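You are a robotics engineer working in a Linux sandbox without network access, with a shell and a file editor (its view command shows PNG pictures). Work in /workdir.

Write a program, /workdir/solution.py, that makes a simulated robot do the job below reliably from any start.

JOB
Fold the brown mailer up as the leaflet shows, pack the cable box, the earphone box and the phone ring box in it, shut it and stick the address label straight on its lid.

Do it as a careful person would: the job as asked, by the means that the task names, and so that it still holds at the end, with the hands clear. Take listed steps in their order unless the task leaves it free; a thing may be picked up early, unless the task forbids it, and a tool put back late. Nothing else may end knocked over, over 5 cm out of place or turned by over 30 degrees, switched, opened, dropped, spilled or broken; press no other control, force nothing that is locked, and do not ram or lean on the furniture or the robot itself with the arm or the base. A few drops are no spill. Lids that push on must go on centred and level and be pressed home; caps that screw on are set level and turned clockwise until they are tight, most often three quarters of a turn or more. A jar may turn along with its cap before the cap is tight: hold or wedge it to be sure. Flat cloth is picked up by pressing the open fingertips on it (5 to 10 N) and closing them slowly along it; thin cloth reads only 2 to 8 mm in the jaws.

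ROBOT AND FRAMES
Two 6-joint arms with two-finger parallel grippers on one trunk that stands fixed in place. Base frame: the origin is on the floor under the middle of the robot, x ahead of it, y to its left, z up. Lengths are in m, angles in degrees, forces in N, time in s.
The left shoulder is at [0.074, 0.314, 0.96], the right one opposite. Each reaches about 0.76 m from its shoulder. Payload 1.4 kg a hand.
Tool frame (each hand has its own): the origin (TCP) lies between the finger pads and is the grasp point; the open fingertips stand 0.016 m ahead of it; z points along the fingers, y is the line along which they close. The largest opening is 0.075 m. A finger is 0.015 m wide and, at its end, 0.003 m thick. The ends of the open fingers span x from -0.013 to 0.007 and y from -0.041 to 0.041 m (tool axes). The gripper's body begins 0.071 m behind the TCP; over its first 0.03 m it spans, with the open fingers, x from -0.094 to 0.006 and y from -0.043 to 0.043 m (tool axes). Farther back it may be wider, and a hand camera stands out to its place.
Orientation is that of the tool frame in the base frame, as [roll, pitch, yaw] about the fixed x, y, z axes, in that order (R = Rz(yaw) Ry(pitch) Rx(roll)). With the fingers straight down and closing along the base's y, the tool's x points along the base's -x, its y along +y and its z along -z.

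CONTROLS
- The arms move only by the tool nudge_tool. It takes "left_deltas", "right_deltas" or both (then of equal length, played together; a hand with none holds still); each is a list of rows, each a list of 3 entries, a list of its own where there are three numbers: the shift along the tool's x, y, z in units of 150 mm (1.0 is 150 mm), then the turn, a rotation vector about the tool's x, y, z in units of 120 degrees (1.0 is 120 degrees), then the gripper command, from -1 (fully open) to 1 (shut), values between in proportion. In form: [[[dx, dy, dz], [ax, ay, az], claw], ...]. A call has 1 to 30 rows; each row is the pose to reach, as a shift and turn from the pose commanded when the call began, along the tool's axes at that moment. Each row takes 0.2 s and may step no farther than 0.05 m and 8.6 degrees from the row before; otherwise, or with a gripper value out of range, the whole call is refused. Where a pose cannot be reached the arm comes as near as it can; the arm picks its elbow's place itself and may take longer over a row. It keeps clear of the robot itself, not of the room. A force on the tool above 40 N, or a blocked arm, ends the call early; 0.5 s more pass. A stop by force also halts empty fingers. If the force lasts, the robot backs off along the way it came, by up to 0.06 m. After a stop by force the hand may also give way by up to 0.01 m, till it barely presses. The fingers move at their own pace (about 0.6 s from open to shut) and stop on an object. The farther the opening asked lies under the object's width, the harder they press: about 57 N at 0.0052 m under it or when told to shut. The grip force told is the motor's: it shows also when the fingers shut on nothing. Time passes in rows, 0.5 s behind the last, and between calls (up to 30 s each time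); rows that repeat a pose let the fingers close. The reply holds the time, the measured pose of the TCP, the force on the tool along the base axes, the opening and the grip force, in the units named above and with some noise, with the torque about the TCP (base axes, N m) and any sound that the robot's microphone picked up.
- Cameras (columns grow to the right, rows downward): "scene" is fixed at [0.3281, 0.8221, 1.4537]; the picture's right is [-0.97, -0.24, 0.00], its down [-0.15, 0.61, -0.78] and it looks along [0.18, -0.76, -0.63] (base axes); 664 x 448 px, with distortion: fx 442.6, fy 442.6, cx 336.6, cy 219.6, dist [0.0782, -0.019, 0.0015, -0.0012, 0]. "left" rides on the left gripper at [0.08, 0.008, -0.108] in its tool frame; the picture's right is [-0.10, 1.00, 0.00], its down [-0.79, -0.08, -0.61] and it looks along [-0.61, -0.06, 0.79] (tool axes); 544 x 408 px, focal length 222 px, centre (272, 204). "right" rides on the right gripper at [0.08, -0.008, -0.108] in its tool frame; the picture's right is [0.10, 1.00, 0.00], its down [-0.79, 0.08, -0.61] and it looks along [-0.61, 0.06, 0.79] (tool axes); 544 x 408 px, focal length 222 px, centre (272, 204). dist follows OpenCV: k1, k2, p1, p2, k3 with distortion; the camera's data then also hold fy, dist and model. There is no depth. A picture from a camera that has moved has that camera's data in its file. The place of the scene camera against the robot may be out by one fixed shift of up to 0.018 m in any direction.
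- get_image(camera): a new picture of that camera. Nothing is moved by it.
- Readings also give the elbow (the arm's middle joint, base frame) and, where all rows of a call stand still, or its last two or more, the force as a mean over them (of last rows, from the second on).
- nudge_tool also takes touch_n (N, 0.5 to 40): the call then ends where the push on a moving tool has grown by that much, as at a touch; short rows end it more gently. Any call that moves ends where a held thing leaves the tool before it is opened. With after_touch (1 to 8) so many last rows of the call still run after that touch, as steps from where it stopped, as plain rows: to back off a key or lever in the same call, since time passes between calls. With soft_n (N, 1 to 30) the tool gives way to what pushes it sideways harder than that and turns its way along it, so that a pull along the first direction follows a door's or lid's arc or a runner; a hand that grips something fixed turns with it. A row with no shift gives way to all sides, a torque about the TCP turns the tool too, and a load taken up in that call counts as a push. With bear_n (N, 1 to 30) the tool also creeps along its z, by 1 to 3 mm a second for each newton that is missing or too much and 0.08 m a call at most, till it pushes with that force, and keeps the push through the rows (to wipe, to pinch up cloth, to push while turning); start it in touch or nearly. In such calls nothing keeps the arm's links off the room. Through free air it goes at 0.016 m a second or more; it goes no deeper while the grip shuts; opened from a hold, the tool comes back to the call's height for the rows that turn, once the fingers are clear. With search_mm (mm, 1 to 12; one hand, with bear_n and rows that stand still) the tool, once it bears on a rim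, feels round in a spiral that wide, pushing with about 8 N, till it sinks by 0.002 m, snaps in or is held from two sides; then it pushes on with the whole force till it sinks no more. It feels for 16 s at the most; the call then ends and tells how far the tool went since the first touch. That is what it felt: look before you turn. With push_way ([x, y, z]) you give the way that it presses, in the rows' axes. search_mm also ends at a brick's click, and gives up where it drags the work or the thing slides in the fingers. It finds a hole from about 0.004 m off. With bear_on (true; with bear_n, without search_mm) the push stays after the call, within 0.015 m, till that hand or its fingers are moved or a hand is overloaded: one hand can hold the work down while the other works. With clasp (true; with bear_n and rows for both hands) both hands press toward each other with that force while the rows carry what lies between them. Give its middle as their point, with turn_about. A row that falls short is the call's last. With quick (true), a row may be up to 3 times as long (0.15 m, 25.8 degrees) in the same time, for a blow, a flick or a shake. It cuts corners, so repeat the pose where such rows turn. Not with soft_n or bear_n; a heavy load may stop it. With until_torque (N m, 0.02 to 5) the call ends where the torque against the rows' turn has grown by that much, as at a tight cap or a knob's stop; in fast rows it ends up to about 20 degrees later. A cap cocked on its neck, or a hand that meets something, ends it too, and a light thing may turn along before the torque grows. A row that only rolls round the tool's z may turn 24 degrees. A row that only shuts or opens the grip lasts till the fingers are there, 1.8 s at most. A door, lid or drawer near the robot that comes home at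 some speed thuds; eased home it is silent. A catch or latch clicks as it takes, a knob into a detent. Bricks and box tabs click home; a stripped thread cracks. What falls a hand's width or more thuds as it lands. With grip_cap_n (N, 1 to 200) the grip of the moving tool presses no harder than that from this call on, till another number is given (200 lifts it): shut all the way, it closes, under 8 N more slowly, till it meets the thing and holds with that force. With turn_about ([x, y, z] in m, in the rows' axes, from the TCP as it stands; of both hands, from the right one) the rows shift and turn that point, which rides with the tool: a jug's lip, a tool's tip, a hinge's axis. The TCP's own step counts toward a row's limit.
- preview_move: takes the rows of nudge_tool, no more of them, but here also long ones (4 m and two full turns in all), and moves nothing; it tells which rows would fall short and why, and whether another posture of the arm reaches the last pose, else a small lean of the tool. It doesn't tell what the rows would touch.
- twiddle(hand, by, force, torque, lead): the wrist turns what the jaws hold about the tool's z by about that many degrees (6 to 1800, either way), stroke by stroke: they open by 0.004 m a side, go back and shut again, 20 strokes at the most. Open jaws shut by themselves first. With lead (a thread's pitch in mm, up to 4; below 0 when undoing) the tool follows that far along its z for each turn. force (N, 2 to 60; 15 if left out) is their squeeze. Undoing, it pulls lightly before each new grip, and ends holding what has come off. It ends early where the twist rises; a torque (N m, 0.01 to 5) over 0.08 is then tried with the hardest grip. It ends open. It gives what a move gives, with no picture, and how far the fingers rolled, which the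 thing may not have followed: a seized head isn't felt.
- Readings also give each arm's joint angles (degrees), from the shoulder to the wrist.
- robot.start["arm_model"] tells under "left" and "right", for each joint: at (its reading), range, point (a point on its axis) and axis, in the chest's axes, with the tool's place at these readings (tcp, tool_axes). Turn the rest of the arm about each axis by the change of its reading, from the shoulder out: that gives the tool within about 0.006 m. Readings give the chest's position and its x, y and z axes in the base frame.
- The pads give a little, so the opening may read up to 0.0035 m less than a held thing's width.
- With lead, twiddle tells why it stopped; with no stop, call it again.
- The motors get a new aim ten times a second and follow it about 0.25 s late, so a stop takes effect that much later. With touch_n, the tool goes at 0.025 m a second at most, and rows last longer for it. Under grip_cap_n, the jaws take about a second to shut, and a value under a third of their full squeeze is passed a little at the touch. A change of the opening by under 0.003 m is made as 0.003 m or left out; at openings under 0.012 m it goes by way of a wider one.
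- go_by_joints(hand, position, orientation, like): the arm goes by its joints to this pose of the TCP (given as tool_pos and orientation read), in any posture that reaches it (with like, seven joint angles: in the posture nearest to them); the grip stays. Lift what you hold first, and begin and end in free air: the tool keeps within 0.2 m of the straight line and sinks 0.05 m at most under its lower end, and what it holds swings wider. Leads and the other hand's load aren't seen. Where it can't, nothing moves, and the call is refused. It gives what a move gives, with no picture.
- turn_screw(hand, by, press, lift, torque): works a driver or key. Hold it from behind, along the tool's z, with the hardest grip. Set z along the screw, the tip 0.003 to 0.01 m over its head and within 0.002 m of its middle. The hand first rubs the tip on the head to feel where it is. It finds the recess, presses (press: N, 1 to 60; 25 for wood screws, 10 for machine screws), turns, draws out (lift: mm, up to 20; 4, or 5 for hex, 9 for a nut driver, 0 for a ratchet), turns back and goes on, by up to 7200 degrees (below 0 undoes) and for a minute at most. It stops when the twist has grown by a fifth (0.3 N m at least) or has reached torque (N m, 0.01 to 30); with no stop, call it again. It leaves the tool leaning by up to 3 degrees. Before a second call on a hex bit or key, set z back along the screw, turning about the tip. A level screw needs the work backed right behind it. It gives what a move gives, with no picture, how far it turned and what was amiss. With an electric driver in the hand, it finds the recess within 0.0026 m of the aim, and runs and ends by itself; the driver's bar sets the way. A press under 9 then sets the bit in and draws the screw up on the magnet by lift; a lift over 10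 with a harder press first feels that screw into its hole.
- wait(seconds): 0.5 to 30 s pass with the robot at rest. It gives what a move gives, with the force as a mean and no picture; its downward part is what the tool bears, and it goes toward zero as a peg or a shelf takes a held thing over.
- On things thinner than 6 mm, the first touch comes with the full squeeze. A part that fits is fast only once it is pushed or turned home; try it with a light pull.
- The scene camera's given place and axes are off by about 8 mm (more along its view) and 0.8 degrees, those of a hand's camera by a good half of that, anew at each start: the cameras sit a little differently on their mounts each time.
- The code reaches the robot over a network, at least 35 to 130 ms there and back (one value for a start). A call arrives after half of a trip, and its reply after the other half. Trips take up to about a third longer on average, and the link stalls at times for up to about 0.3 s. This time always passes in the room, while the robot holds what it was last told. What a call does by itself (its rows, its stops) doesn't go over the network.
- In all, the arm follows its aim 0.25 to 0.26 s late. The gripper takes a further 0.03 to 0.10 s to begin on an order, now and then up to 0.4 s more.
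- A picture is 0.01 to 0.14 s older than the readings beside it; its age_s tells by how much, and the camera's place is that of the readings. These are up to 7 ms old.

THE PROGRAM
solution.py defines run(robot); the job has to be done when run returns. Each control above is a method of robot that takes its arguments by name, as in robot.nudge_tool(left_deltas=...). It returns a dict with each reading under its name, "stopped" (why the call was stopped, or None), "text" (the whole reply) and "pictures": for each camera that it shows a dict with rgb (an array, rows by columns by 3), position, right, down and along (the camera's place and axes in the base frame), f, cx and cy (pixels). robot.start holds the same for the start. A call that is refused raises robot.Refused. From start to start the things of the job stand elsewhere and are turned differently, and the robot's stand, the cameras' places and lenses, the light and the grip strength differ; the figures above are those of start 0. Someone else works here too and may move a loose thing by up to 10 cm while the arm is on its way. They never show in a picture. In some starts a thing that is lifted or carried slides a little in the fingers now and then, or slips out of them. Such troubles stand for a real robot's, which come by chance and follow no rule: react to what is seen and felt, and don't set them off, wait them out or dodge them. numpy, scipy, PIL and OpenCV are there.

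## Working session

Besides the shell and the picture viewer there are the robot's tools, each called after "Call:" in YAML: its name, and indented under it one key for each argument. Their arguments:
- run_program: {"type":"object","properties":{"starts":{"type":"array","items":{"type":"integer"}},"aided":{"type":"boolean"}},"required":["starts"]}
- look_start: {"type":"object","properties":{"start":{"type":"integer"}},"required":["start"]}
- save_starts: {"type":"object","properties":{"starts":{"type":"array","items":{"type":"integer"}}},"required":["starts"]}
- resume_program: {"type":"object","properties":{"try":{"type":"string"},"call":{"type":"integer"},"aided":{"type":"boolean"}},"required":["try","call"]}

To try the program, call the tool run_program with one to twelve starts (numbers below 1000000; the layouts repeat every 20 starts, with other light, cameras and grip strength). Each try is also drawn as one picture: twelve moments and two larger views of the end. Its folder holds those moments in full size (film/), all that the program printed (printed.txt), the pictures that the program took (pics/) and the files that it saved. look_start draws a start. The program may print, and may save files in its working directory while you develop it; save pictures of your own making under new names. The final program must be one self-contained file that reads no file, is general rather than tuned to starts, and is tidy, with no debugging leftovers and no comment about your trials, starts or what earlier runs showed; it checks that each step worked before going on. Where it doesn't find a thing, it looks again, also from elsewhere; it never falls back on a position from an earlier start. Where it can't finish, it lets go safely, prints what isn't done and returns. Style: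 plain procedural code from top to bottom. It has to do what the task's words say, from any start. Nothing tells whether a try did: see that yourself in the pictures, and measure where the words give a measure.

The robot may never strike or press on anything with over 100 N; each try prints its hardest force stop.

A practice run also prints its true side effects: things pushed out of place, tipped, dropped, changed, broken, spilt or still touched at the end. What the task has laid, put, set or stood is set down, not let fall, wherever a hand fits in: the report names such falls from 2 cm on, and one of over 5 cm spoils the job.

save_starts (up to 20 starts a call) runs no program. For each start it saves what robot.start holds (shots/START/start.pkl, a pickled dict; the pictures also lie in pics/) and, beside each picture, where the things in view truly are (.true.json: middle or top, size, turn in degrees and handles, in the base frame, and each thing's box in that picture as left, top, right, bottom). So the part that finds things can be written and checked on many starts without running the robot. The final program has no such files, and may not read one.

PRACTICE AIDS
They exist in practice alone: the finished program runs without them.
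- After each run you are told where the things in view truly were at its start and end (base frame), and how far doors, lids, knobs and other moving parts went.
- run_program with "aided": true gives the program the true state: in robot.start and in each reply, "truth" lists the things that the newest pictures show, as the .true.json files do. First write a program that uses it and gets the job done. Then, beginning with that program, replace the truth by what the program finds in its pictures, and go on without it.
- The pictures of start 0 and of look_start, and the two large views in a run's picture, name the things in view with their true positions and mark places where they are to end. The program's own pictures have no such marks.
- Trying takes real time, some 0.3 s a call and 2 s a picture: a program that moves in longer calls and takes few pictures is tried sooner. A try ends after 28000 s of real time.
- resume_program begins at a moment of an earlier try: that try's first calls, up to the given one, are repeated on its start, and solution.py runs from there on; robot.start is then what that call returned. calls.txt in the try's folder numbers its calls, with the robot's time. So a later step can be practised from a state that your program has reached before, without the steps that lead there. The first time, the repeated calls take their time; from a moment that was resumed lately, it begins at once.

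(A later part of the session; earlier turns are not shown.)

View /workdir/v/a.png

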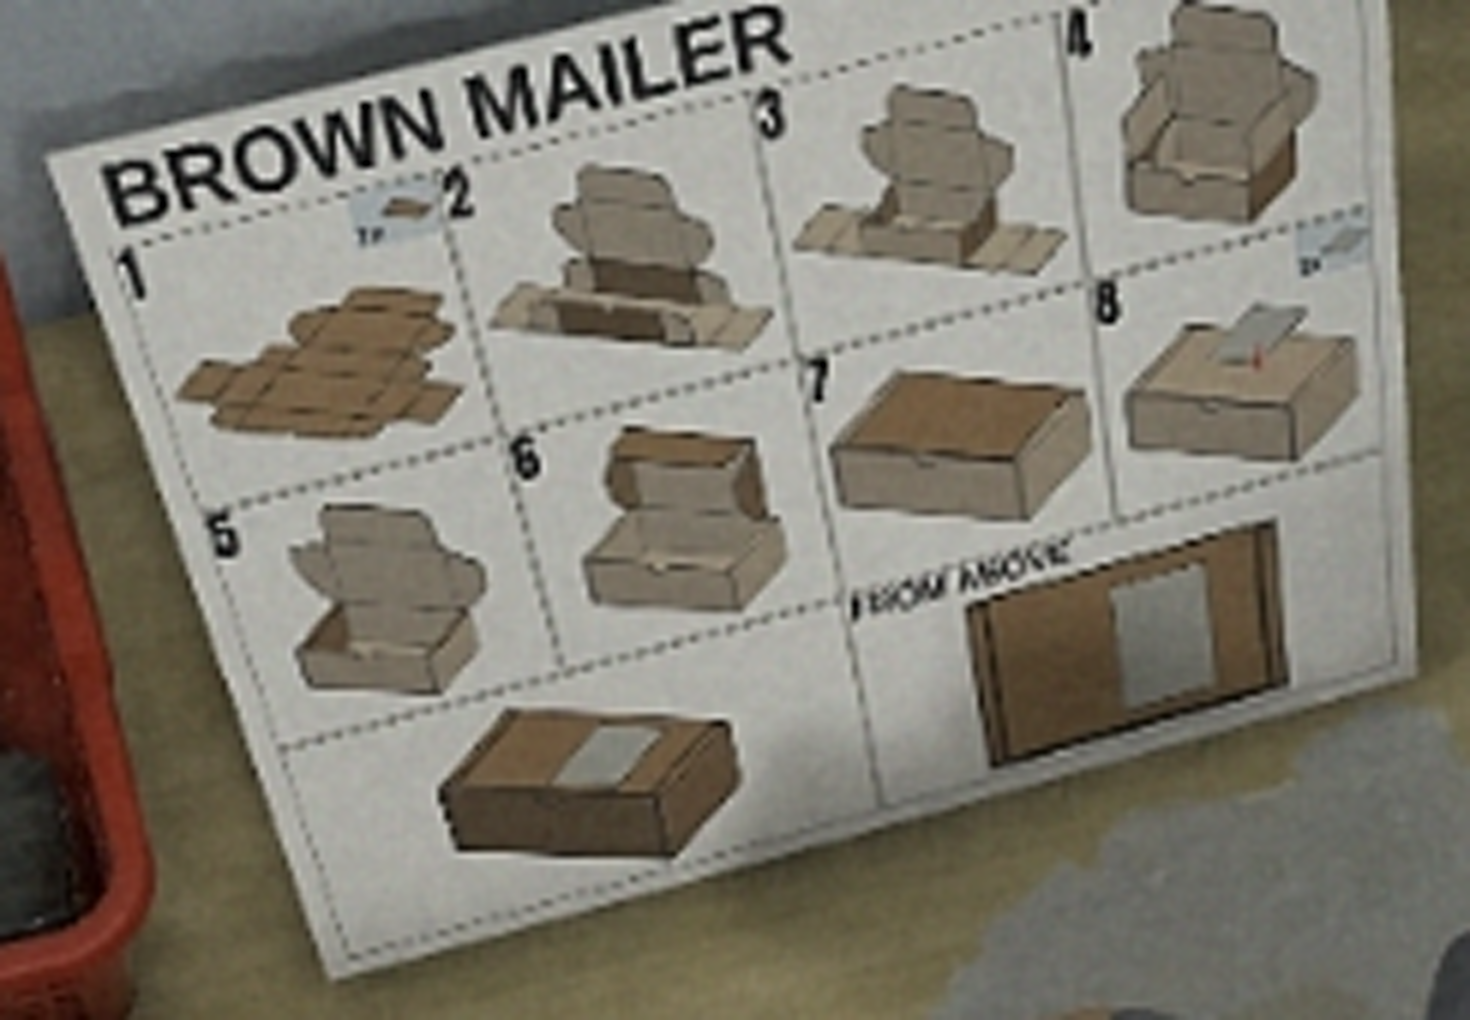

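View /workdir/v/m1.png

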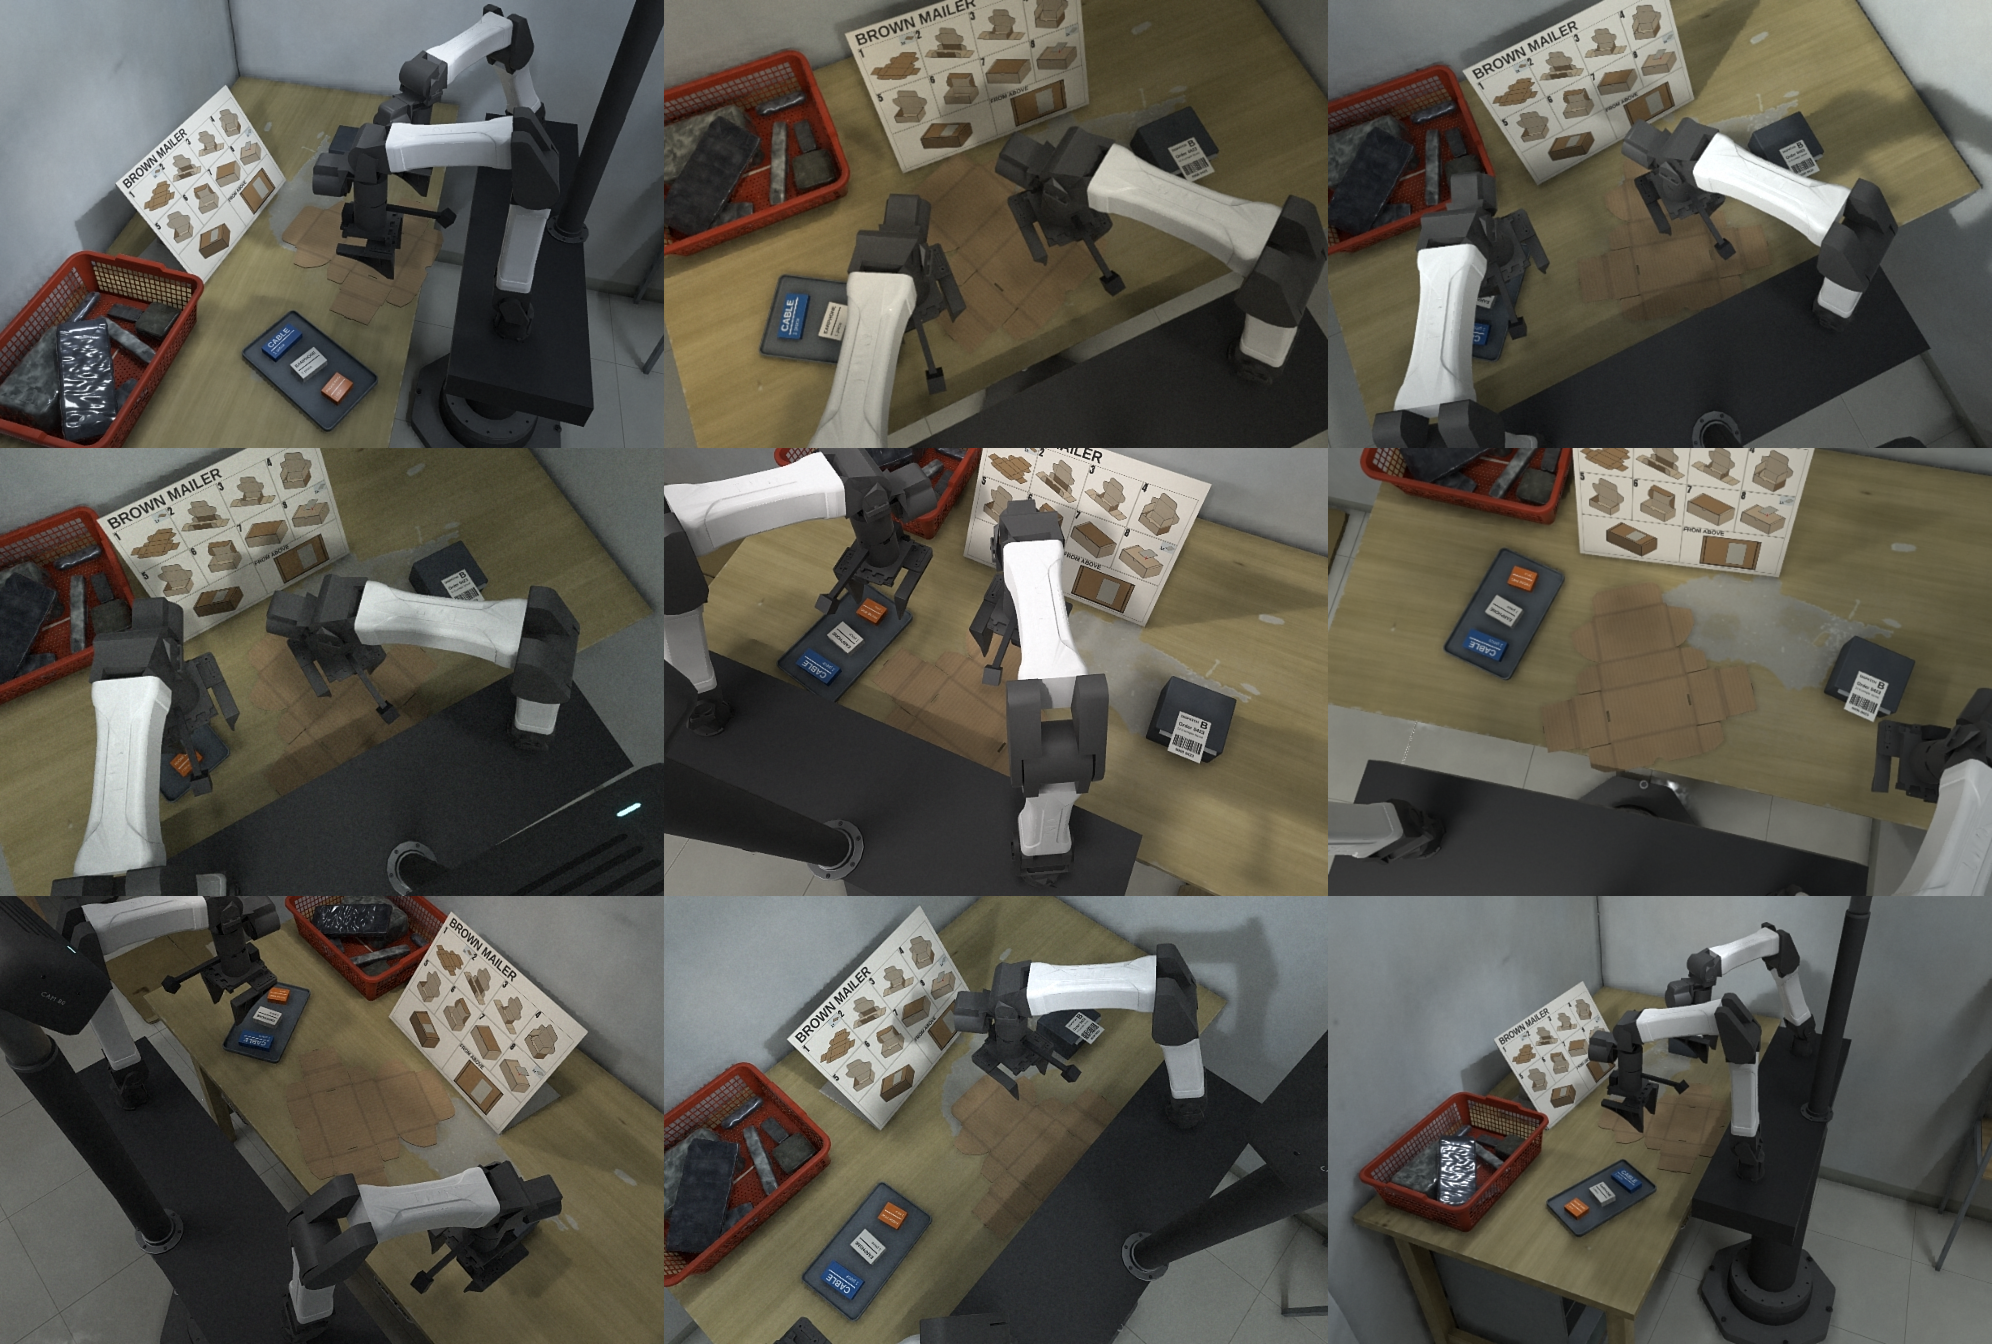

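```bash
cd /workdir; cat > geo0.py <<'E'
import json,pickle
import numpy as np
np.set_printoptions(precision=4,suppress=True,linewidth=200)
from collections import defaultdict
A=defaultdict(lambda: defaultdict(list))
for i in range(20):
    T={}
    for c in ['scene','right','left']:
        d=json.load(open(f'shots/{i}/pics/000_{c}.true.json'))
        for t in d['things']: T[t['name']]=t
    m=T['brown mailer']; c=np.array(m['centre']); 
    a=np.radians(m['yaw'])
    # mailer frame: X = to right (yaw dir), Y = back
    X=np.array([np.cos(a),np.sin(a),0]); Y=np.array([-np.sin(a),np.cos(a),0]); Z=np.array([0,0,1.])
    R=np.array([X,Y,Z])
    for n,t in T.items():
        if 'brown' in n:
            for k in ['centre','pivot','top']:
                if k in t: A[n][k].append(R@(np.array(t[k])-c))
            if 'handles' in t: A[n]['h'].append(R@(np.array(t['handles'][0])-c))
            if 'axis' in t: A[n]['axis'].append(R@np.array(t['axis']))
            if 'shut_open' in t: A[n]['so'].append(t['shut_open'])
        elif n in('label feeder','picking tray','right drawer of the table','address label'): print(i,{k:v for k,v in t.items() if k!='box'})
for n in A:
    print(n,{k:(np.mean(v,0),len(v)) for k,v in A[n].items()})
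E
python3 geo0.py
```

```text
0 {'name': 'address label', 'centre': [0.511, -0.315, 0.825], 'size': [0.056, 0.078, 0.0], 'yaw': -90.0, 'tilt': 0, 'foot_top_z': [0.825, 0.826]}
1 {'name': 'address label', 'centre': [0.454, -0.355, 0.825], 'size': [0.056, 0.078, 0.0], 'yaw': -88.0, 'tilt': 0, 'foot_top_z': [0.825, 0.826]}
1 {'name': 'label feeder', 'centre': [0.498, -0.354, 0.787], 'size': [0.12, 0.118, 0.075], 'yaw': -88.0, 'tilt': 0, 'foot_top_z': [0.75, 0.825]}
1 {'name': 'picking tray', 'centre': [0.406, 0.381, 0.757], 'size': [0.15, 0.25, 0.014], 'yaw': -25.0, 'tilt': 0, 'foot_top_z': [0.75, 0.764]}
2 {'name': 'address label', 'centre': [0.461, -0.365, 0.825], 'size': [0.056, 0.078, 0.0], 'yaw': -90.0, 'tilt': 0, 'foot_top_z': [0.825, 0.826]}
2 {'name': 'label feeder', 'centre': [0.505, -0.365, 0.787], 'size': [0.12, 0.118, 0.075], 'yaw': -90.0, 'tilt': 0, 'foot_top_z': [0.75, 0.825]}
2 {'name': 'right drawer of the table', 'centre': [0.448, -0.34, 0.655], 'handles': [[0.257, -0.34, 0.665]], 'moves': 'slides', 'axis': [-1.0, 0.0, 0.0], 'now': 0.0, 'shut_open': [0.0, 0.31]}
2 {'name': 'picking tray', 'centre': [0.408, 0.349, 0.757], 'size': [0.15, 0.25, 0.014], 'yaw': 139.0, 'tilt': 0, 'foot_top_z': [0.75, 0.764]}
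3 {'name': 'address label', 'centre': [0.512, -0.431, 0.825], 'size': [0.056, 0.078, 0.0], 'yaw': -89.0, 'tilt': 0, 'foot_top_z': [0.825, 0.826]}
3 {'name': 'picking tray', 'centre': [0.457, 0.272, 0.757], 'size': [0.15, 0.25, 0.014], 'yaw': -116.0, 'tilt': 0, 'foot_top_z': [0.75, 0.764]}
3 {'name': 'label feeder', 'centre': [0.556, -0.43, 0.787], 'size': [0.12, 0.118, 0.075], 'yaw': -89.0, 'tilt': 0, 'foot_top_z': [0.75, 0.825]}
4 {'name': 'address label', 'centre': [0.361, -0.415, 0.825], 'size': [0.056, 0.078, 0.0], 'yaw': -90.0, 'tilt': 0, 'foot_top_z': [0.825, 0.826]}
4 {'name': 'picking tray', 'centre': [0.321, 0.303, 0.757], 'size': [0.15, 0.25, 0.014], 'yaw': 157.0, 'tilt': 0, 'foot_top_z': [0.75, 0.764]}
5 {'name': 'address label', 'centre': [0.408, -0.407, 0.825], 'size': [0.056, 0.078, 0.0], 'yaw': -89.0, 'tilt': 0, 'foot_top_z': [0.825, 0.826]}
5 {'name': 'picking tray', 'centre': [0.429, 0.361, 0.757], 'size': [0.15, 0.25, 0.014], 'yaw': -46.0, 'tilt': 0, 'foot_top_z': [0.75, 0.764]}
6 {'name': 'address label', 'centre': [0.361, -0.315, 0.825], 'size': [0.056, 0.078, 0.0], 'yaw': -90.0, 'tilt': 0, 'foot_top_z': [0.825, 0.826]}
7 {'name': 'address label', 'centre': [0.411, -0.315, 0.825], 'size': [0.056, 0.078, 0.0], 'yaw': -90.0, 'tilt': 0, 'foot_top_z': [0.825, 0.826]}
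8 {'name': 'address label', 'centre': [0.411, -0.265, 0.825], 'size': [0.056, 0.078, 0.0], 'yaw': -90.0, 'tilt': 0, 'foot_top_z': [0.825, 0.826]}
9 {'name': 'address label', 'centre': [0.411, -0.415, 0.825], 'size': [0.056, 0.078, 0.0], 'yaw': -90.0, 'tilt': 0, 'foot_top_z': [0.825, 0.826]}
10 {'name': 'address label', 'centre': [0.511, -0.415, 0.825], 'size': [0.056, 0.078, 0.0], 'yaw': -90.0, 'tilt': 0, 'foot_top_z': [0.825, 0.826]}
11 {'name': 'address label', 'centre': [0.461, -0.265, 0.825], 'size': [0.056, 0.078, 0.0], 'yaw': -90.0, 'tilt': 0, 'foot_top_z': [0.825, 0.826]}
12 {'name': 'address label', 'centre': [0.411, -0.415, 0.825], 'size': [0.056, 0.078, 0.0], 'yaw': -90.0, 'tilt': 0, 'foot_top_z': [0.825, 0.826]}
13 {'name': 'address label', 'centre': [0.361, -0.415, 0.825], 'size': [0.056, 0.078, 0.0], 'yaw': -90.0, 'tilt': 0, 'foot_top_z': [0.825, 0.826]}
13 {'name': 'picking tray', 'centre': [0.4, 0.32, 0.757], 'size': [0.15, 0.25, 0.014], 'yaw': 52.0, 'tilt': 0, 'foot_top_z': [0.75, 0.764]}
14 {'name': 'address label', 'centre': [0.361, -0.365, 0.825], 'size': [0.056, 0.078, 0.0], 'yaw': -90.0, 'tilt': 0, 'foot_top_z': [0.825, 0.826]}
15 {'name': 'address label', 'centre': [0.361, -0.465, 0.825], 'size': [0.056, 0.078, 0.0], 'yaw': -90.0, 'tilt': 0, 'foot_top_z': [0.825, 0.826]}
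15 {'name': 'picking tray', 'centre': [0.311, 0.217, 0.757], 'size': [0.15, 0.25, 0.014], 'yaw': 77.0, 'tilt': 0, 'foot_top_z': [0.75, 0.764]}
16 {'name': 'address label', 'centre': [0.454, -0.407, 0.825], 'size': [0.056, 0.078, 0.0], 'yaw': -103.0, 'tilt': 0, 'foot_top_z': [0.825, 0.826]}
16 {'name': 'label feeder', 'centre': [0.497, -0.417, 0.787], 'size': [0.12, 0.118, 0.075], 'yaw': -103.0, 'tilt': 0, 'foot_top_z': [0.75, 0.825]}
16 {'name': 'right drawer of the table', 'centre': [0.448, -0.34, 0.655], 'handles': [[0.257, -0.34, 0.665]], 'moves': 'slides', 'axis': [-1.0, 0.0, 0.0], 'now': 0.0, 'shut_open': [0.0, 0.31]}
16 {'name': 'picking tray', 'centre': [0.494, 0.314, 0.757], 'size': [0.15, 0.25, 0.014], 'yaw': 76.0, 'tilt': 0, 'foot_top_z': [0.75, 0.764]}
17 {'name': 'address label', 'centre': [0.461, -0.365, 0.825], 'size': [0.056, 0.078, 0.0], 'yaw': -90.0, 'tilt': 0, 'foot_top_z': [0.825, 0.826]}
17 {'name': 'label feeder', 'centre': [0.505, -0.365, 0.787], 'size': [0.12, 0.118, 0.075], 'yaw': -90.0, 'tilt': 0, 'foot_top_z': [0.75, 0.825]}
17 {'name': 'picking tray', 'centre': [0.453, 0.378, 0.757], 'size': [0.15, 0.25, 0.014], 'yaw': 123.0, 'tilt': 0, 'foot_top_z': [0.75, 0.764]}
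17 {'name': 'right drawer of the table', 'centre': [0.448, -0.34, 0.655], 'handles': [[0.257, -0.34, 0.665]], 'moves': 'slides', 'axis': [-1.0, 0.0, 0.0], 'now': 0.0, 'shut_open': [0.0, 0.31]}
18 {'name': 'address label', 'centre': [0.361, -0.365, 0.825], 'size': [0.056, 0.078, 0.0], 'yaw': -90.0, 'tilt': 0, 'foot_top_z': [0.825, 0.826]}
19 {'name': 'address label', 'centre': [0.406, -0.354, 0.825], 'size': [0.056, 0.078, 0.0], 'yaw': -91.0, 'tilt': 0, 'foot_top_z': [0.825, 0.826]}
19 {'name': 'picking tray', 'centre': [0.41, 0.419, 0.757], 'size': [0.15, 0.25, 0.014], 'yaw': 152.0, 'tilt': 0, 'foot_top_z': [0.75, 0.764]}
brown mailer {'centre': (array([0., 0., 0.]), 20)}
brown mailer inside {'top': (array([-0.    ,  0.0039,  0.002 ]), 20)}
brown mailer right front ear {'centre': (array([ 0.1074, -0.0791,  0.    ]), 15), 'pivot': (array([ 0.085 , -0.0813,  0.    ]), 15), 'h': (array([ 0.1244, -0.0753,  0.    ]), 15), 'axis': (array([ 0.0008, -1.0007,  0.    ]), 15), 'so': (array([90.,  0.]), 15)}
brown mailer right outer wall {'centre': (array([ 0.1174, -0.0002,  0.    ]), 17), 'pivot': (array([0.0883, 0.    , 0.    ]), 17), 'axis': (array([ 0.0014, -1.0006,  0.    ]), 17), 'so': (array([90.,  0.]), 17)}
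brown mailer right wall top {'centre': (array([0.1497, 0.0001, 0.    ]), 17), 'pivot': (array([ 0.1464, -0.    ,  0.    ]), 17), 'axis': (array([ 0.0016, -1.0002,  0.    ]), 17), 'so': (array([90.,  0.]), 17)}
brown mailer right inner wall {'centre': (array([0.1814, 0.0002, 0.    ]), 11), 'pivot': (array([0.1531, 0.0003, 0.    ]), 11), 'h': (array([0.202 , 0.0002, 0.    ]), 11), 'axis': (array([ 0.0029, -0.999 ,  0.    ]), 11), 'so': (array([90.,  0.]), 11)}
brown mailer front wall {'centre': (array([ 0.    , -0.0802,  0.    ]), 16), 'pivot': (array([ 0.0002, -0.0515,  0.    ]), 16), 'axis': (array([-1.0002, -0.0009,  0.    ]), 16), 'so': (array([90.,  0.]), 16)}
brown mailer right back ear {'centre': (array([0.1074, 0.0792, 0.    ]), 14), 'pivot': (array([0.0848, 0.0813, 0.    ]), 14), 'h': (array([0.1242, 0.0753, 0.    ]), 14), 'axis': (array([ 0.0011, -0.9999,  0.    ]), 14), 'so': (array([90.,  0.]), 14)}
brown mailer back wall {'centre': (array([0.    , 0.0806, 0.    ]), 16), 'pivot': (array([-0.0001,  0.0514,  0.    ]), 16), 'axis': (array([1.0005, 0.0001, 0.    ]), 16), 'so': (array([90.,  0.]), 16)}
brown mailer left front ear {'centre': (array([-0.1074, -0.0792,  0.    ]), 15), 'pivot': (array([-0.085 , -0.0813,  0.    ]), 15), 'h': (array([-0.1245, -0.0752,  0.    ]), 15), 'axis': (array([-0.0006,  0.9998,  0.    ]), 15), 'so': (array([90.,  0.]), 15)}
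brown mailer left outer wall {'centre': (array([-0.1177, -0.0003,  0.    ]), 14), 'pivot': (array([-0.0884, -0.0002,  0.    ]), 14), 'axis': (array([-0.0018,  1.0005,  0.    ]), 14), 'so': (array([90.,  0.]), 14)}
brown mailer right lid wing {'centre': (array([0.0979, 0.1599, 0.    ]), 5), 'pivot': (array([0.0767, 0.1577, 0.    ]), 5), 'h': (array([0.1176, 0.1699, 0.    ]), 5), 'axis': (array([ 0.0015, -0.9987,  0.    ]), 5), 'so': (array([90.,  0.]), 5)}
brown mailer left inner wall {'centre': (array([-0.1813, -0.0005,  0.    ]), 12), 'pivot': (array([-0.1531, -0.0002,  0.    ]), 12), 'h': (array([-0.2021, -0.0004,  0.    ]), 12), 'axis': (array([-0.0006,  1.0008,  0.    ]), 12), 'so': (array([90.,  0.]), 12)}
brown mailer left wall top {'centre': (array([-0.1499, -0.0003,  0.    ]), 11), 'pivot': (array([-0.1463, -0.0003,  0.    ]), 11), 'axis': (array([0.0001, 1.0006, 0.    ]), 11), 'so': (array([90.,  0.]), 11)}
brown mailer left back ear {'centre': (array([-0.1076,  0.0785,  0.    ]), 10), 'pivot': (array([-0.085,  0.081,  0.   ]), 10), 'h': (array([-0.1244,  0.0746,  0.    ]), 10), 'axis': (array([-0.0036,  1.0014,  0.    ]), 10), 'so': (array([90.,  0.]), 10)}
brown mailer left lid wing {'centre': (array([-0.0984,  0.1592,  0.    ]), 2), 'pivot': (array([-0.0771,  0.1573,  0.    ]), 2), 'h': (array([-0.1186,  0.17  ,  0.    ]), 2), 'axis': (array([-0.002 ,  1.0011,  0.    ]), 2), 'so': (array([90.,  0.]), 2)}
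brown mailer lid {'centre': (array([-0.0002,  0.1593,  0.    ]), 4), 'pivot': (array([-0.0004,  0.1093,  0.    ]), 4), 'axis': (array([1.0004, 0.0013, 0.    ]), 4), 'so': (array([90.,  0.]), 4)}
brown mailer tuck flap {'centre': (array([-0.0022,  0.2341,  0.    ]), 1), 'pivot': (array([-0.0023,  0.209 ,  0.    ]), 1), 'h': (array([-0.0028,  0.2521,  0.    ]), 1), 'axis': (array([1.0004, 0.0049, 0.    ]), 1), 'so': (array([90.,  0.]), 1)}
```

```bash
cd /workdir; cat > solution.py <<'E'
import numpy as np, time, os, sys
from scipy.spatial.transform import Rotation as Rot
def rpy(o): return Rot.from_euler('xyz',o,degrees=True).as_matrix()
def run(robot):
    print(os.getcwd(), sys.version)
    s=robot.start
    print([k for k in s])
    print([t['name'] for t in s['truth']] if isinstance(s['truth'],list) else s['truth'])
    cmd={h:[np.array(s[h+'_tool_pos']),rpy(s[h+'_orientation'])] for h in('left','right')}
    def go(h,p,R,g=-1):
        p0,R0=cmd[h]
        d=R0.T@(np.array(p)-p0); rv=Rot.from_matrix(R0.T@R).as_rotvec(degrees=True)
        n=int(max(1,np.ceil(np.linalg.norm(d)/0.03),np.ceil(np.linalg.norm(rv)/7)))
        rows=[[list(d*k/n/0.15),list(rv*k/n/120),g] for k in range(1,n+1)]
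        t=time.time()
        r=robot.nudge_tool(**{h+'_deltas':rows})
        cmd[h]=[np.array(p),R]
        print('GO',h,p,Rot.from_matrix(R).as_euler('xyz',degrees=True),time.time()-t);print(r['text'],list(r['pictures']),list(r))
        print([t['name'] for t in r.get('truth',[])])
        return r
    D=rpy([180,0,180])
    def tilt(a,yaw=0): return Rot.from_euler('z',yaw,degrees=True).as_matrix()@Rot.from_euler('y',a,degrees=True).as_matrix()@D
    go('right',[0.40,-0.05,0.95],tilt(0))
    r=robot.get_image(camera='right'); print(r['text'],list(r)); print([t['name'] for t in r.get('truth',[])])
    go('right',[0.50,-0.05,0.95],tilt(-45))
    robot.get_image(camera='right')
    go('right',[0.60,0.0,0.98],tilt(-15))
    robot.get_image(camera='right')
    robot.get_image(camera='scene')
    go('right',[0.45,-0.3,0.90],tilt(0))
    robot.get_image(camera='right')
    go('right',[0.40,-0.31,0.82],tilt(-45))
    robot.get_image(camera='right')
    robot.get_image(camera='scene')
    print(robot.preview_move(right_deltas=[[[0,0,1],[0,0,0],-1],[[0,0,4],[0,0,0],-1]]))
    print(robot.wait(seconds=1)['text'])
E
```

```text
(no output)
```

Call:
run_program:
  starts: [0]
  aided: true

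```text
start 0: the program ran to its end; ended at 12 s after 14 calls; force stops 0; side effects: none; picture: runs/002_start0/film.png
truly, at the start (base frame, m): brown mailer middle [0.441, 0.009, 0.751], turned -123.0 degrees; cable box middle [0.463, 0.318, 0.762], turned 149.0 degrees; brown mailer inside top [0.445, 0.007, 0.753], turned -123.0 degrees; earphone box middle [0.507, 0.383, 0.762], turned 141.0 degrees; phone ring box middle [0.55, 0.448, 0.762], turned 152.0 degrees; address label middle [0.511, -0.315, 0.825], turned -90.0 degrees; brown mailer right front ear middle [0.317, -0.038, 0.751], turned to -0.0 degrees (shut 90.0, open 0.0); brown mailer right outer wall middle [0.378, -0.09, 0.751], turned to -0.0 degrees (shut 90.0, open 0.0); brown mailer right wall top middle [0.36, -0.117, 0.751], turned to -0.0 degrees (shut 90.0, open 0.0); brown mailer right inner wall middle [0.343, -0.143, 0.751], turned to 0.0 degrees (shut 90.0, open 0.0); brown mailer front wall middle [0.374, 0.052, 0.751], turned to 0.0 degrees (shut 90.0, open 0.0); brown mailer right back ear middle [0.45, -0.124, 0.751], turned to 0.0 degrees (shut 90.0, open 0.0); brown mailer back wall middle [0.509, -0.035, 0.751], turned to -0.0 degrees (shut 90.0, open 0.0); brown mailer left front ear middle [0.433, 0.142, 0.751], turned to -0.0 degrees (shut 90.0, open 0.0); brown mailer left outer wall middle [0.505, 0.108, 0.751], turned to -0.0 degrees (shut 90.0, open 0.0); brown mailer right lid wing middle [0.522, -0.16, 0.751], turned to 0.0 degrees (shut 90.0, open 0.0)
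truly, at the end (base frame, m): brown mailer middle [0.441, 0.009, 0.751], turned -123.0 degrees; cable box middle [0.463, 0.318, 0.762], turned 149.0 degrees; brown mailer inside top [0.445, 0.007, 0.753], turned -123.0 degrees; earphone box middle [0.507, 0.383, 0.762], turned 141.0 degrees; phone ring box middle [0.55, 0.448, 0.762], turned 152.0 degrees; address label middle [0.511, -0.315, 0.825], turned -90.0 degrees; right drawer of the table middle [0.498, -0.29, 0.655], slid to 0.0 (shut 0.0, open 0.31); label feeder middle [0.555, -0.315, 0.787], turned -90.0 degrees; brown mailer right inner wall middle [0.343, -0.143, 0.751], turned to 0.0 degrees (shut 90.0, open 0.0); brown mailer right lid wing middle [0.522, -0.16, 0.751], turned to 0.0 degrees (shut 90.0, open 0.0); brown mailer right back ear middle [0.45, -0.124, 0.751], turned to 0.0 degrees (shut 90.0, open 0.0); brown mailer right wall top middle [0.36, -0.117, 0.751], turned to -0.0 degrees (shut 90.0, open 0.0); brown mailer right outer wall middle [0.378, -0.09, 0.751], turned to -0.0 degrees (shut 90.0, open 0.0); brown mailer right front ear middle [0.317, -0.038, 0.751], turned to -0.0 degrees (shut 90.0, open 0.0); brown mailer lid middle [0.575, -0.078, 0.751], turned to -0.0 degrees (shut 90.0, open 0.0); brown mailer back wall middle [0.509, -0.035, 0.751], turned to -0.0 degrees (shut 90.0, open 0.0)
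truly, parts that move: brown mailer right front ear turns from 90 (shut) to 0 (open) degrees: -0 at the start, -0 to -0 on the way, -0 at the end; brown mailer right outer wall turns from 90 (shut) to 0 (open) degrees: -0 at the start, -0 to -0 on the way, -0 at the end; brown mailer right wall top turns from 90 (shut) to 0 (open) degrees: -0 at the start, -0 to -0 on the way, -0 at the end; brown mailer right inner wall turns from 90 (shut) to 0 (open) degrees: 0 at the start, 0 to 0 on the way, 0 at the end; brown mailer front wall turns from 90 (shut) to 0 (open) degrees: 0 at the start, 0 to 0 on the way, 0 at the end; brown mailer right back ear turns from 90 (shut) to 0 (open) degrees: 0 at the start, 0 to 0 on the way, 0 at the end; brown mailer back wall turns from 90 (shut) to 0 (open) degrees: -0 at the start, -0 to -0 on the way, -0 at the end; brown mailer left front ear turns from 90 (shut) to 0 (open) degrees: -0 at the start, -0 to -0 on the way, -0 at the end
5]}, {'name': 'brown mailer right inner wall', 'centre': [0.343, -0.143, 0.751], 'handles': [[0.332, -0.161, 0.751]], 'moves': 'turns', 'axis': [-0.84, 0.54, 0.0], 'pivot': [0.358, -0.12, 0.751], 'now': 0.0, 'shut_open': [90.0, 0.0]}, {'name': 'brown mailer right lid wing', 'centre': [0.522, -0.16, 0.751], 'handles': [[0.52, -0.182, 0.751]], 'moves': 'turns', 'axis': [-0.84, 0.54, 0.0], 'pivot': [0.532, -0.141, 0.751], 'now': 0.0, 'shut_open': [90.0, 0.0]}, {'name': 'brown mailer right back ear', 'centre': [0.45, -0.124, 0.751], 'handles': [[0.437, -0.136, 0.751]], 'moves': 'turns', 'axis': [-0.84, 0.54, 0.0], 'pivot': [0.464, -0.107, 0.751], 'now': 0.0, 'shut_open': [90.0, 0.0]}, {'name': 'brown mailer right wall top', 'centre': [0.36, -0.117, 0.751], 'moves': 'turns', 'axis': [-0.84, 0.54, 0.0], 'pivot':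 [0.362, -0.114, 0.751], 'now': -0.0, 'shut_open': [90.0, 0.0]}, {'name': 'brown mailer right outer wall', 'centre': [0.378, -0.09, 0.751], 'moves': 'turns', 'axis': [-0.84, 0.54, 0.0], 'pivot': [0.394, -0.065, 0.751], 'now': -0.0, 'shut_open': [90.0, 0.0]}, {'name': 'brown mailer right front ear', 'centre': [0.317, -0.038, 0.751], 'handles': [[0.311, -0.055, 0.751]], 'moves': 'turns', 'axis': [-0.84, 0.54, 0.0], 'pivot': [0.327, -0.018, 0.751], 'now': -0.0, 'shut_open': [90.0, 0.0]}, {'name': 'brown mailer lid', 'centre': [0.575, -0.078, 0.751], 'moves': 'turns', 'axis': [-0.54, -0.84, 0.0], 'pivot': [0.533, -0.051, 0.751], 'now': -0.0, 'shut_open': [90.0, 0.0]}, {'name': 'brown mailer back wall', 'centre': [0.509, -0.035, 0.751], 'moves': 'turns', 'axis': [-0.54, -0.84, 0.0], 'pivot': [0.485, -0.019, 0.751], 'now': -0.0, 'shut_open': [90.0, 0.0]}], 'pictures': {}}
clock: 12.0
left_tool_pos: [0.2167, 0.5077, 1.0055]
left_orientation: [178.9, 0.2, 179.9]
left_ft_force: [0.3, -0.4, -0.2]
left_mean force: [0.13, -0.11, 0.04]
left_moment: [0.02, -0.01, 0.02]
left_gripper_width: 0.0749
left_finger_force: 0.0
left_joint angles: [-45.6, 2.9, 0.0, 95.8, 80.3, 90.6, -45.7]
left_elbow: [0.083, 0.3238, 1.2243]
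right_tool_pos: [0.4012, -0.3361, 0.7658]
right_orientation: [179.1, 64.7, 180.0]
right_ft_force: [-7.6, -1.0, 9.1]
right_mean force: [-7.66, -1.07, 9.69]
right_moment: [0.29, 0.03, 0.29]
right_gripper_width: 0.0749
right_finger_force: 0.1
right_joint angles: [-10.4, 42.0, 0.0, 163.2, -89.5, 79.8, -4.5]
right_elbow: [0.253, -0.3361, 1.1559]
chest position: [-0.0004, 0.0001, 0.9599]
chest axes: [[1.0, 0.0, 0.0003], [0.0, 1.0, -0.0001], [-0.0003, 0.0001, 1.0]]
```

```bash
cd /workdir; ls -R runs/002_start0; cat runs/002_start0/calls.txt | cut -c1-200; cut -c1-330 runs/002_start0/printed.txt | grep -v '^left_\|chest' | head -120
```

```text
runs/002_start0:
calls.txt
film
film.png
pics
printed.txt
solution.py

runs/002_start0/film:
00_0s.png
01_0s.png
02_5s.png
03_5s.png
04_5s.png
05_10s.png
06_10s.png
07_10s.png
08_10s.png
09_10s.png
10_12s.png
11_12s.png

runs/002_start0/pics:
000_left.json
000_left.png
000_right.json
000_right.png
000_scene.json
000_scene.png
002_right.json
002_right.png
004_right.json
004_right.png
006_right.json
006_right.png
007_scene.json
007_scene.png
009_right.json
009_right.png
012_right.json
012_right.png
013_scene.json
013_scene.png
1 1.6 s nudge_tool
2 1.6 s get_image
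3 3.6 s nudge_tool
4 3.7 s get_image
5 4.9 s nudge_tool
6 5.0 s get_image
7 5.1 s get_image
8 8.0 s nudge_tool
9 8.1 s get_image
10 10.2 s nudge_tool
11 10.2 s get_image
12 10.3 s get_image
13 10.4 s preview_move
14 12.0 s wait
/workdir/runs/002_start0 3.13.15 (main, Aug  5 2026, 12:25:43) [GCC 15.3.0]
['stopped', 'text', 'clock', 'left_tool_pos', 'left_orientation', 'left_ft_force', 'left_moment', 'left_gripper_width', 'left_finger_force', 'left_joint angles', 'left_elbow', 'right_tool_pos', 'right_orientation', 'right_ft_force', 'right_moment', 'right_gripper_width', 'right_finger_force', 'right_joint angles', 'right_elbow',
['brown mailer', 'cable box', 'brown mailer inside', 'earphone box', 'phone ring box', 'address label', 'brown mailer right front ear', 'brown mailer right outer wall', 'brown mailer right wall top', 'brown mailer right inner wall', 'brown mailer front wall', 'brown mailer right back ear', 'brown mailer back wall', 'brown mailer
GO right [0.4, -0.05, 0.95] [180.   0. 180.] 1.0842046737670898
clock: 1.6
right_tool_pos: [0.3998, -0.0494, 0.9504]
right_orientation: [179.7, 0.3, 179.9]
right_ft_force: [-2.3, -1.6, -1.1]
right_moment: [0.0, -0.03, 0.04]
right_gripper_width: 0.0749
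right_finger_force: 0.1
right_joint angles: [33.1, 45.6, 0.0, 47.6, 86.4, 89.9, 33.2]
right_elbow: [0.235, -0.1859, 1.1448]
right joints allow a turn about the tool's z of: [80.0, -20.0]
['brown mailer', 'cable box', 'brown mailer inside', 'earphone box', 'phone ring box', 'address label', 'brown mailer right outer wall', 'brown mailer right wall top', 'brown mailer right front ear', 'brown mailer right back ear', 'brown mailer front wall', 'brown mailer back wall', 'brown mailer right inner wall', 'brown mailer
taken ['stopped', 'text', 'taken', 'truth', 'pictures']
['brown mailer', 'cable box', 'brown mailer inside', 'earphone box', 'phone ring box', 'address label', 'brown mailer right outer wall', 'brown mailer right wall top', 'brown mailer right front ear', 'brown mailer right back ear', 'brown mailer front wall', 'brown mailer back wall', 'brown mailer right inner wall', 'brown mailer
GO right [0.5, -0.05, 0.95] [180.  45. 180.] 1.3664917945861816
clock: 3.6
right_tool_pos: [0.4993, -0.0494, 0.9467]
right_orientation: [-179.9, 44.4, -179.9]
right_ft_force: [2.3, 1.6, 0.6]
right_moment: [-0.01, 0.05, 0.05]
right_gripper_width: 0.0749
right_finger_force: 0.1
right_joint angles: [35.3, 26.8, 0.0, 86.4, 28.2, 113.9, 26.7]
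right_elbow: [0.1739, -0.2198, 1.196]
right joints allow a turn about the tool's z of: [90.0, -150.0]
['brown mailer', 'cable box', 'brown mailer inside', 'earphone box', 'phone ring box', 'address label', 'brown mailer back wall', 'brown mailer lid', 'brown mailer right back ear', 'brown mailer right lid wing', 'brown mailer right outer wall', 'brown mailer left back ear', 'brown mailer left lid wing', 'brown mailer tuck flap',
GO right [0.6, 0.0, 0.98] [180.  15. 180.] 0.9076733589172363
clock: 4.9
right_tool_pos: [0.5455, -0.0271, 0.9676]
right_orientation: [179.8, 33.1, 179.8]
right_ft_force: [-2.4, -2.5, -1.0]
right_moment: [0.03, 0.0, -0.01]
right_gripper_width: 0.0749
right_finger_force: 0.0
right_joint angles: [32.3, 55.6, 0.0, 28.2, 67.4, 106.9, 28.0]
right_elbow: [0.2609, -0.173, 1.109]
right hand out of reach, approached as far as the arm can: row 3 (row 3: the arm can't take that pose from this posture; short by 0.02 m and 5.0 degrees)
right joints allow a turn about the tool's z of: [90.0, -10.0]
['brown mailer', 'cable box', 'brown mailer inside', 'earphone box', 'phone ring box', 'address label', 'brown mailer back wall', 'brown mailer lid', 'brown mailer left back ear', 'brown mailer left lid wing', 'brown mailer right back ear', 'brown mailer right lid wing', 'brown mailer tuck flap', 'brown mailer left outer wall', 
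GO right [0.45, -0.3, 0.9] [180.   0. 180.] 2.115920066833496
clock: 8.0
right_tool_pos: [0.4229, -0.3288, 0.8431]
right_orientation: [-179.6, 16.6, 179.9]
right_ft_force: [1.2, -0.5, 0.3]
right_moment: [-0.01, 0.05, -0.03]
right_gripper_width: 0.0749
right_finger_force: 0.0
right_joint angles: [-4.5, 21.2, 0.0, 111.0, 31.1, 89.1, -4.2]
right_elbow: [0.1752, -0.3091, 1.2059]
right joints allow a turn about the tool's z of: [130.0, -120.0]
['brown mailer', 'cable box', 'brown mailer inside', 'earphone box', 'phone ring box', 'address label', 'label feeder', 'brown mailer right lid wing', 'brown mailer right inner wall', 'brown mailer right back ear', 'brown mailer right wall top', 'brown mailer right outer wall', 'brown mailer lid', 'brown mailer tuck flap', 'brow
GO right [0.4, -0.31, 0.82] [180.  45. 180.] 1.5936217308044434
clock: 10.2
right_tool_pos: [0.4011, -0.3356, 0.7657]
right_orientation: [179.0, 64.7, 180.0]
right_ft_force: [-8.7, -1.7, 10.5]
right_moment: [0.33, 0.03, 0.31]
right_gripper_width: 0.0749
right_finger_force: 0.0
right_joint angles: [-10.4, 42.0, 0.0, 163.2, -89.5, 79.7, -4.5]
right_elbow: [0.2539, -0.3352, 1.1561]
right joints allow a turn about the tool's z of: [50.0, -20.0]
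['brown mailer', 'cable box', 'brown mailer inside', 'earphone box', 'phone ring box', 'address label', 'label feeder', 'brown mailer right inner wall', 'brown mailer right lid wing', 'brown mailer right back ear', 'brown mailer right wall top', 'brown mailer right outer wall', 'brown mailer right front ear', 'brown mailer lid',
{'stopped': None, 'text': 'right hand would fall short: row 2 (row 2: the arm is stretched; short by 0.224 m and 0.0 degrees; no clear posture reaches the last pose from here)', 'right hand would fall short': 'row 2 (row 2: the arm is stretched; short by 0.224 m and 0.0 degrees; no clear posture reaches the last pose from here)'
clock: 12.0
right_tool_pos: [0.4012, -0.3361, 0.7658]
right_orientation: [179.1, 64.7, 180.0]
right_ft_force: [-7.6, -1.0, 9.1]
right_mean force: [-7.66, -1.07, 9.69]
right_moment: [0.29, 0.03, 0.29]
right_gripper_width: 0.0749
right_finger_force: 0.1
right_joint angles: [-10.4, 42.0, 0.0, 163.2, -89.5, 79.8, -4.5]
right_elbow: [0.253, -0.3361, 1.1559]
```

View /workdir/runs/002_start0/film.png

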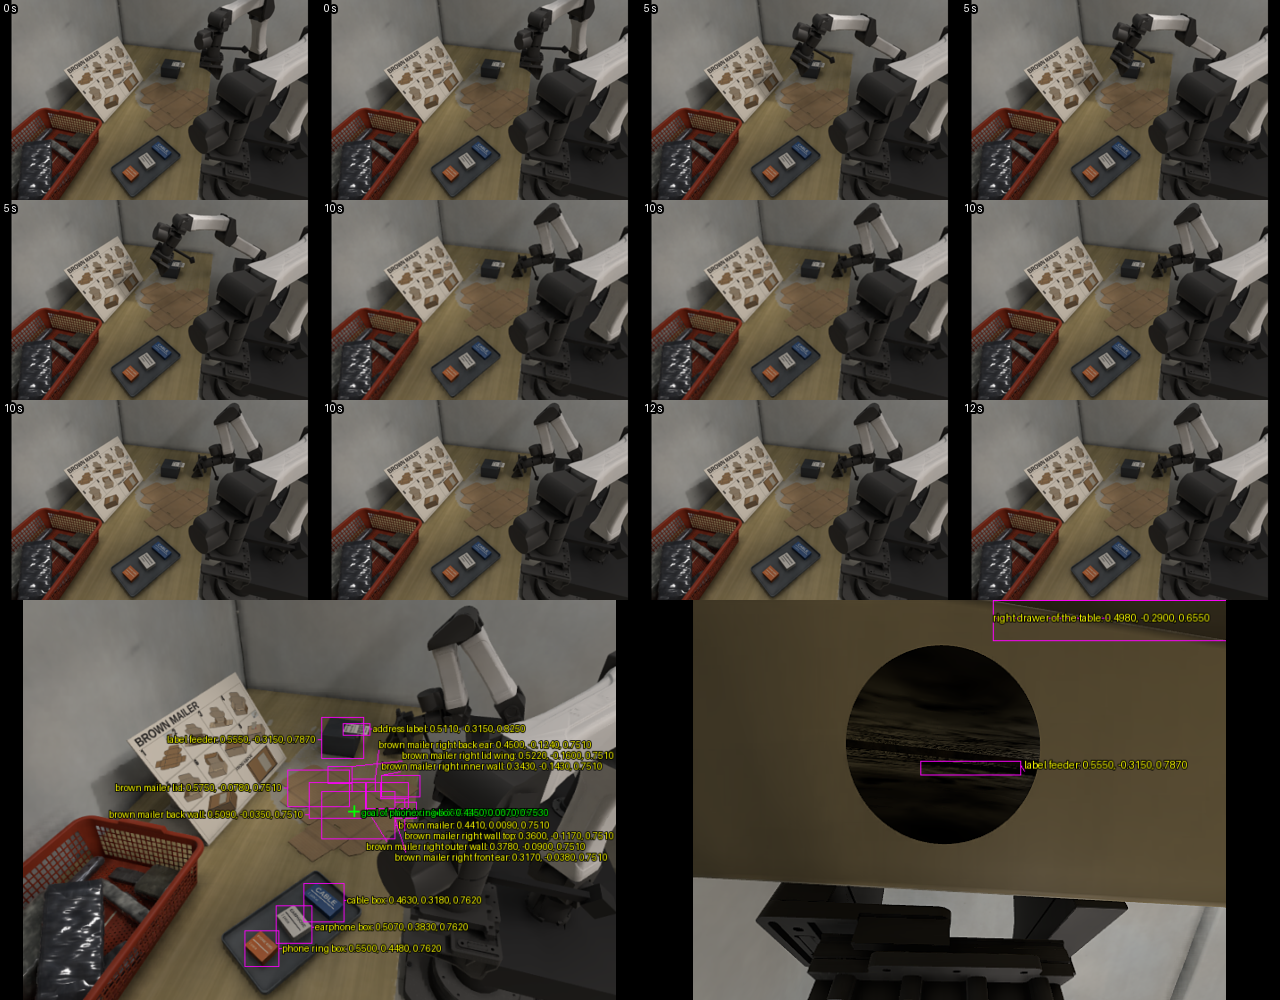

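```bash
cd /workdir; cat > mont.py <<'E'
import sys,cv2,numpy as np,glob,os
# usage: mont.py out scale cols files...
out,sc,cols=sys.argv[1],float(sys.argv[2]),int(sys.argv[3])
ims=[]
for f in sys.argv[4:]:
    crop=None
    if '@' in f:
        f,c=f.split('@'); crop=[int(x) for x in c.split(',')]
    im=cv2.imread(f)
    if crop: im=im[crop[1]:crop[3],crop[0]:crop[2]]
    g=float(os.environ.get('G',0.75))
    im=(255*(im/255.)**g).astype(np.uint8)
    im=cv2.resize(im,None,fx=sc,fy=sc,interpolation=cv2.INTER_CUBIC if sc>1 else cv2.INTER_AREA)
    cv2.putText(im,os.path.basename(f)[:-4],(3,14),0,0.5,(0,255,255),1)
    ims.append(im)
h=max(i.shape[0] for i in ims);w=max(i.shape[1] for i in ims)
rows=(len(ims)+cols-1)//cols
M=np.zeros((rows*h,cols*w,3),np.uint8)
for k,i in enumerate(ims): M[k//cols*h:k//cols*h+i.shape[0],k%cols*w:k%cols*w+i.shape[1]]=i
cv2.imwrite(out,M)
E
P=runs/002_start0/pics; python3 mont.py v/a.png 1.6 2 $P/002_right.png $P/004_right.png $P/006_right.png $P/009_right.png
```

```text
(no output)
```

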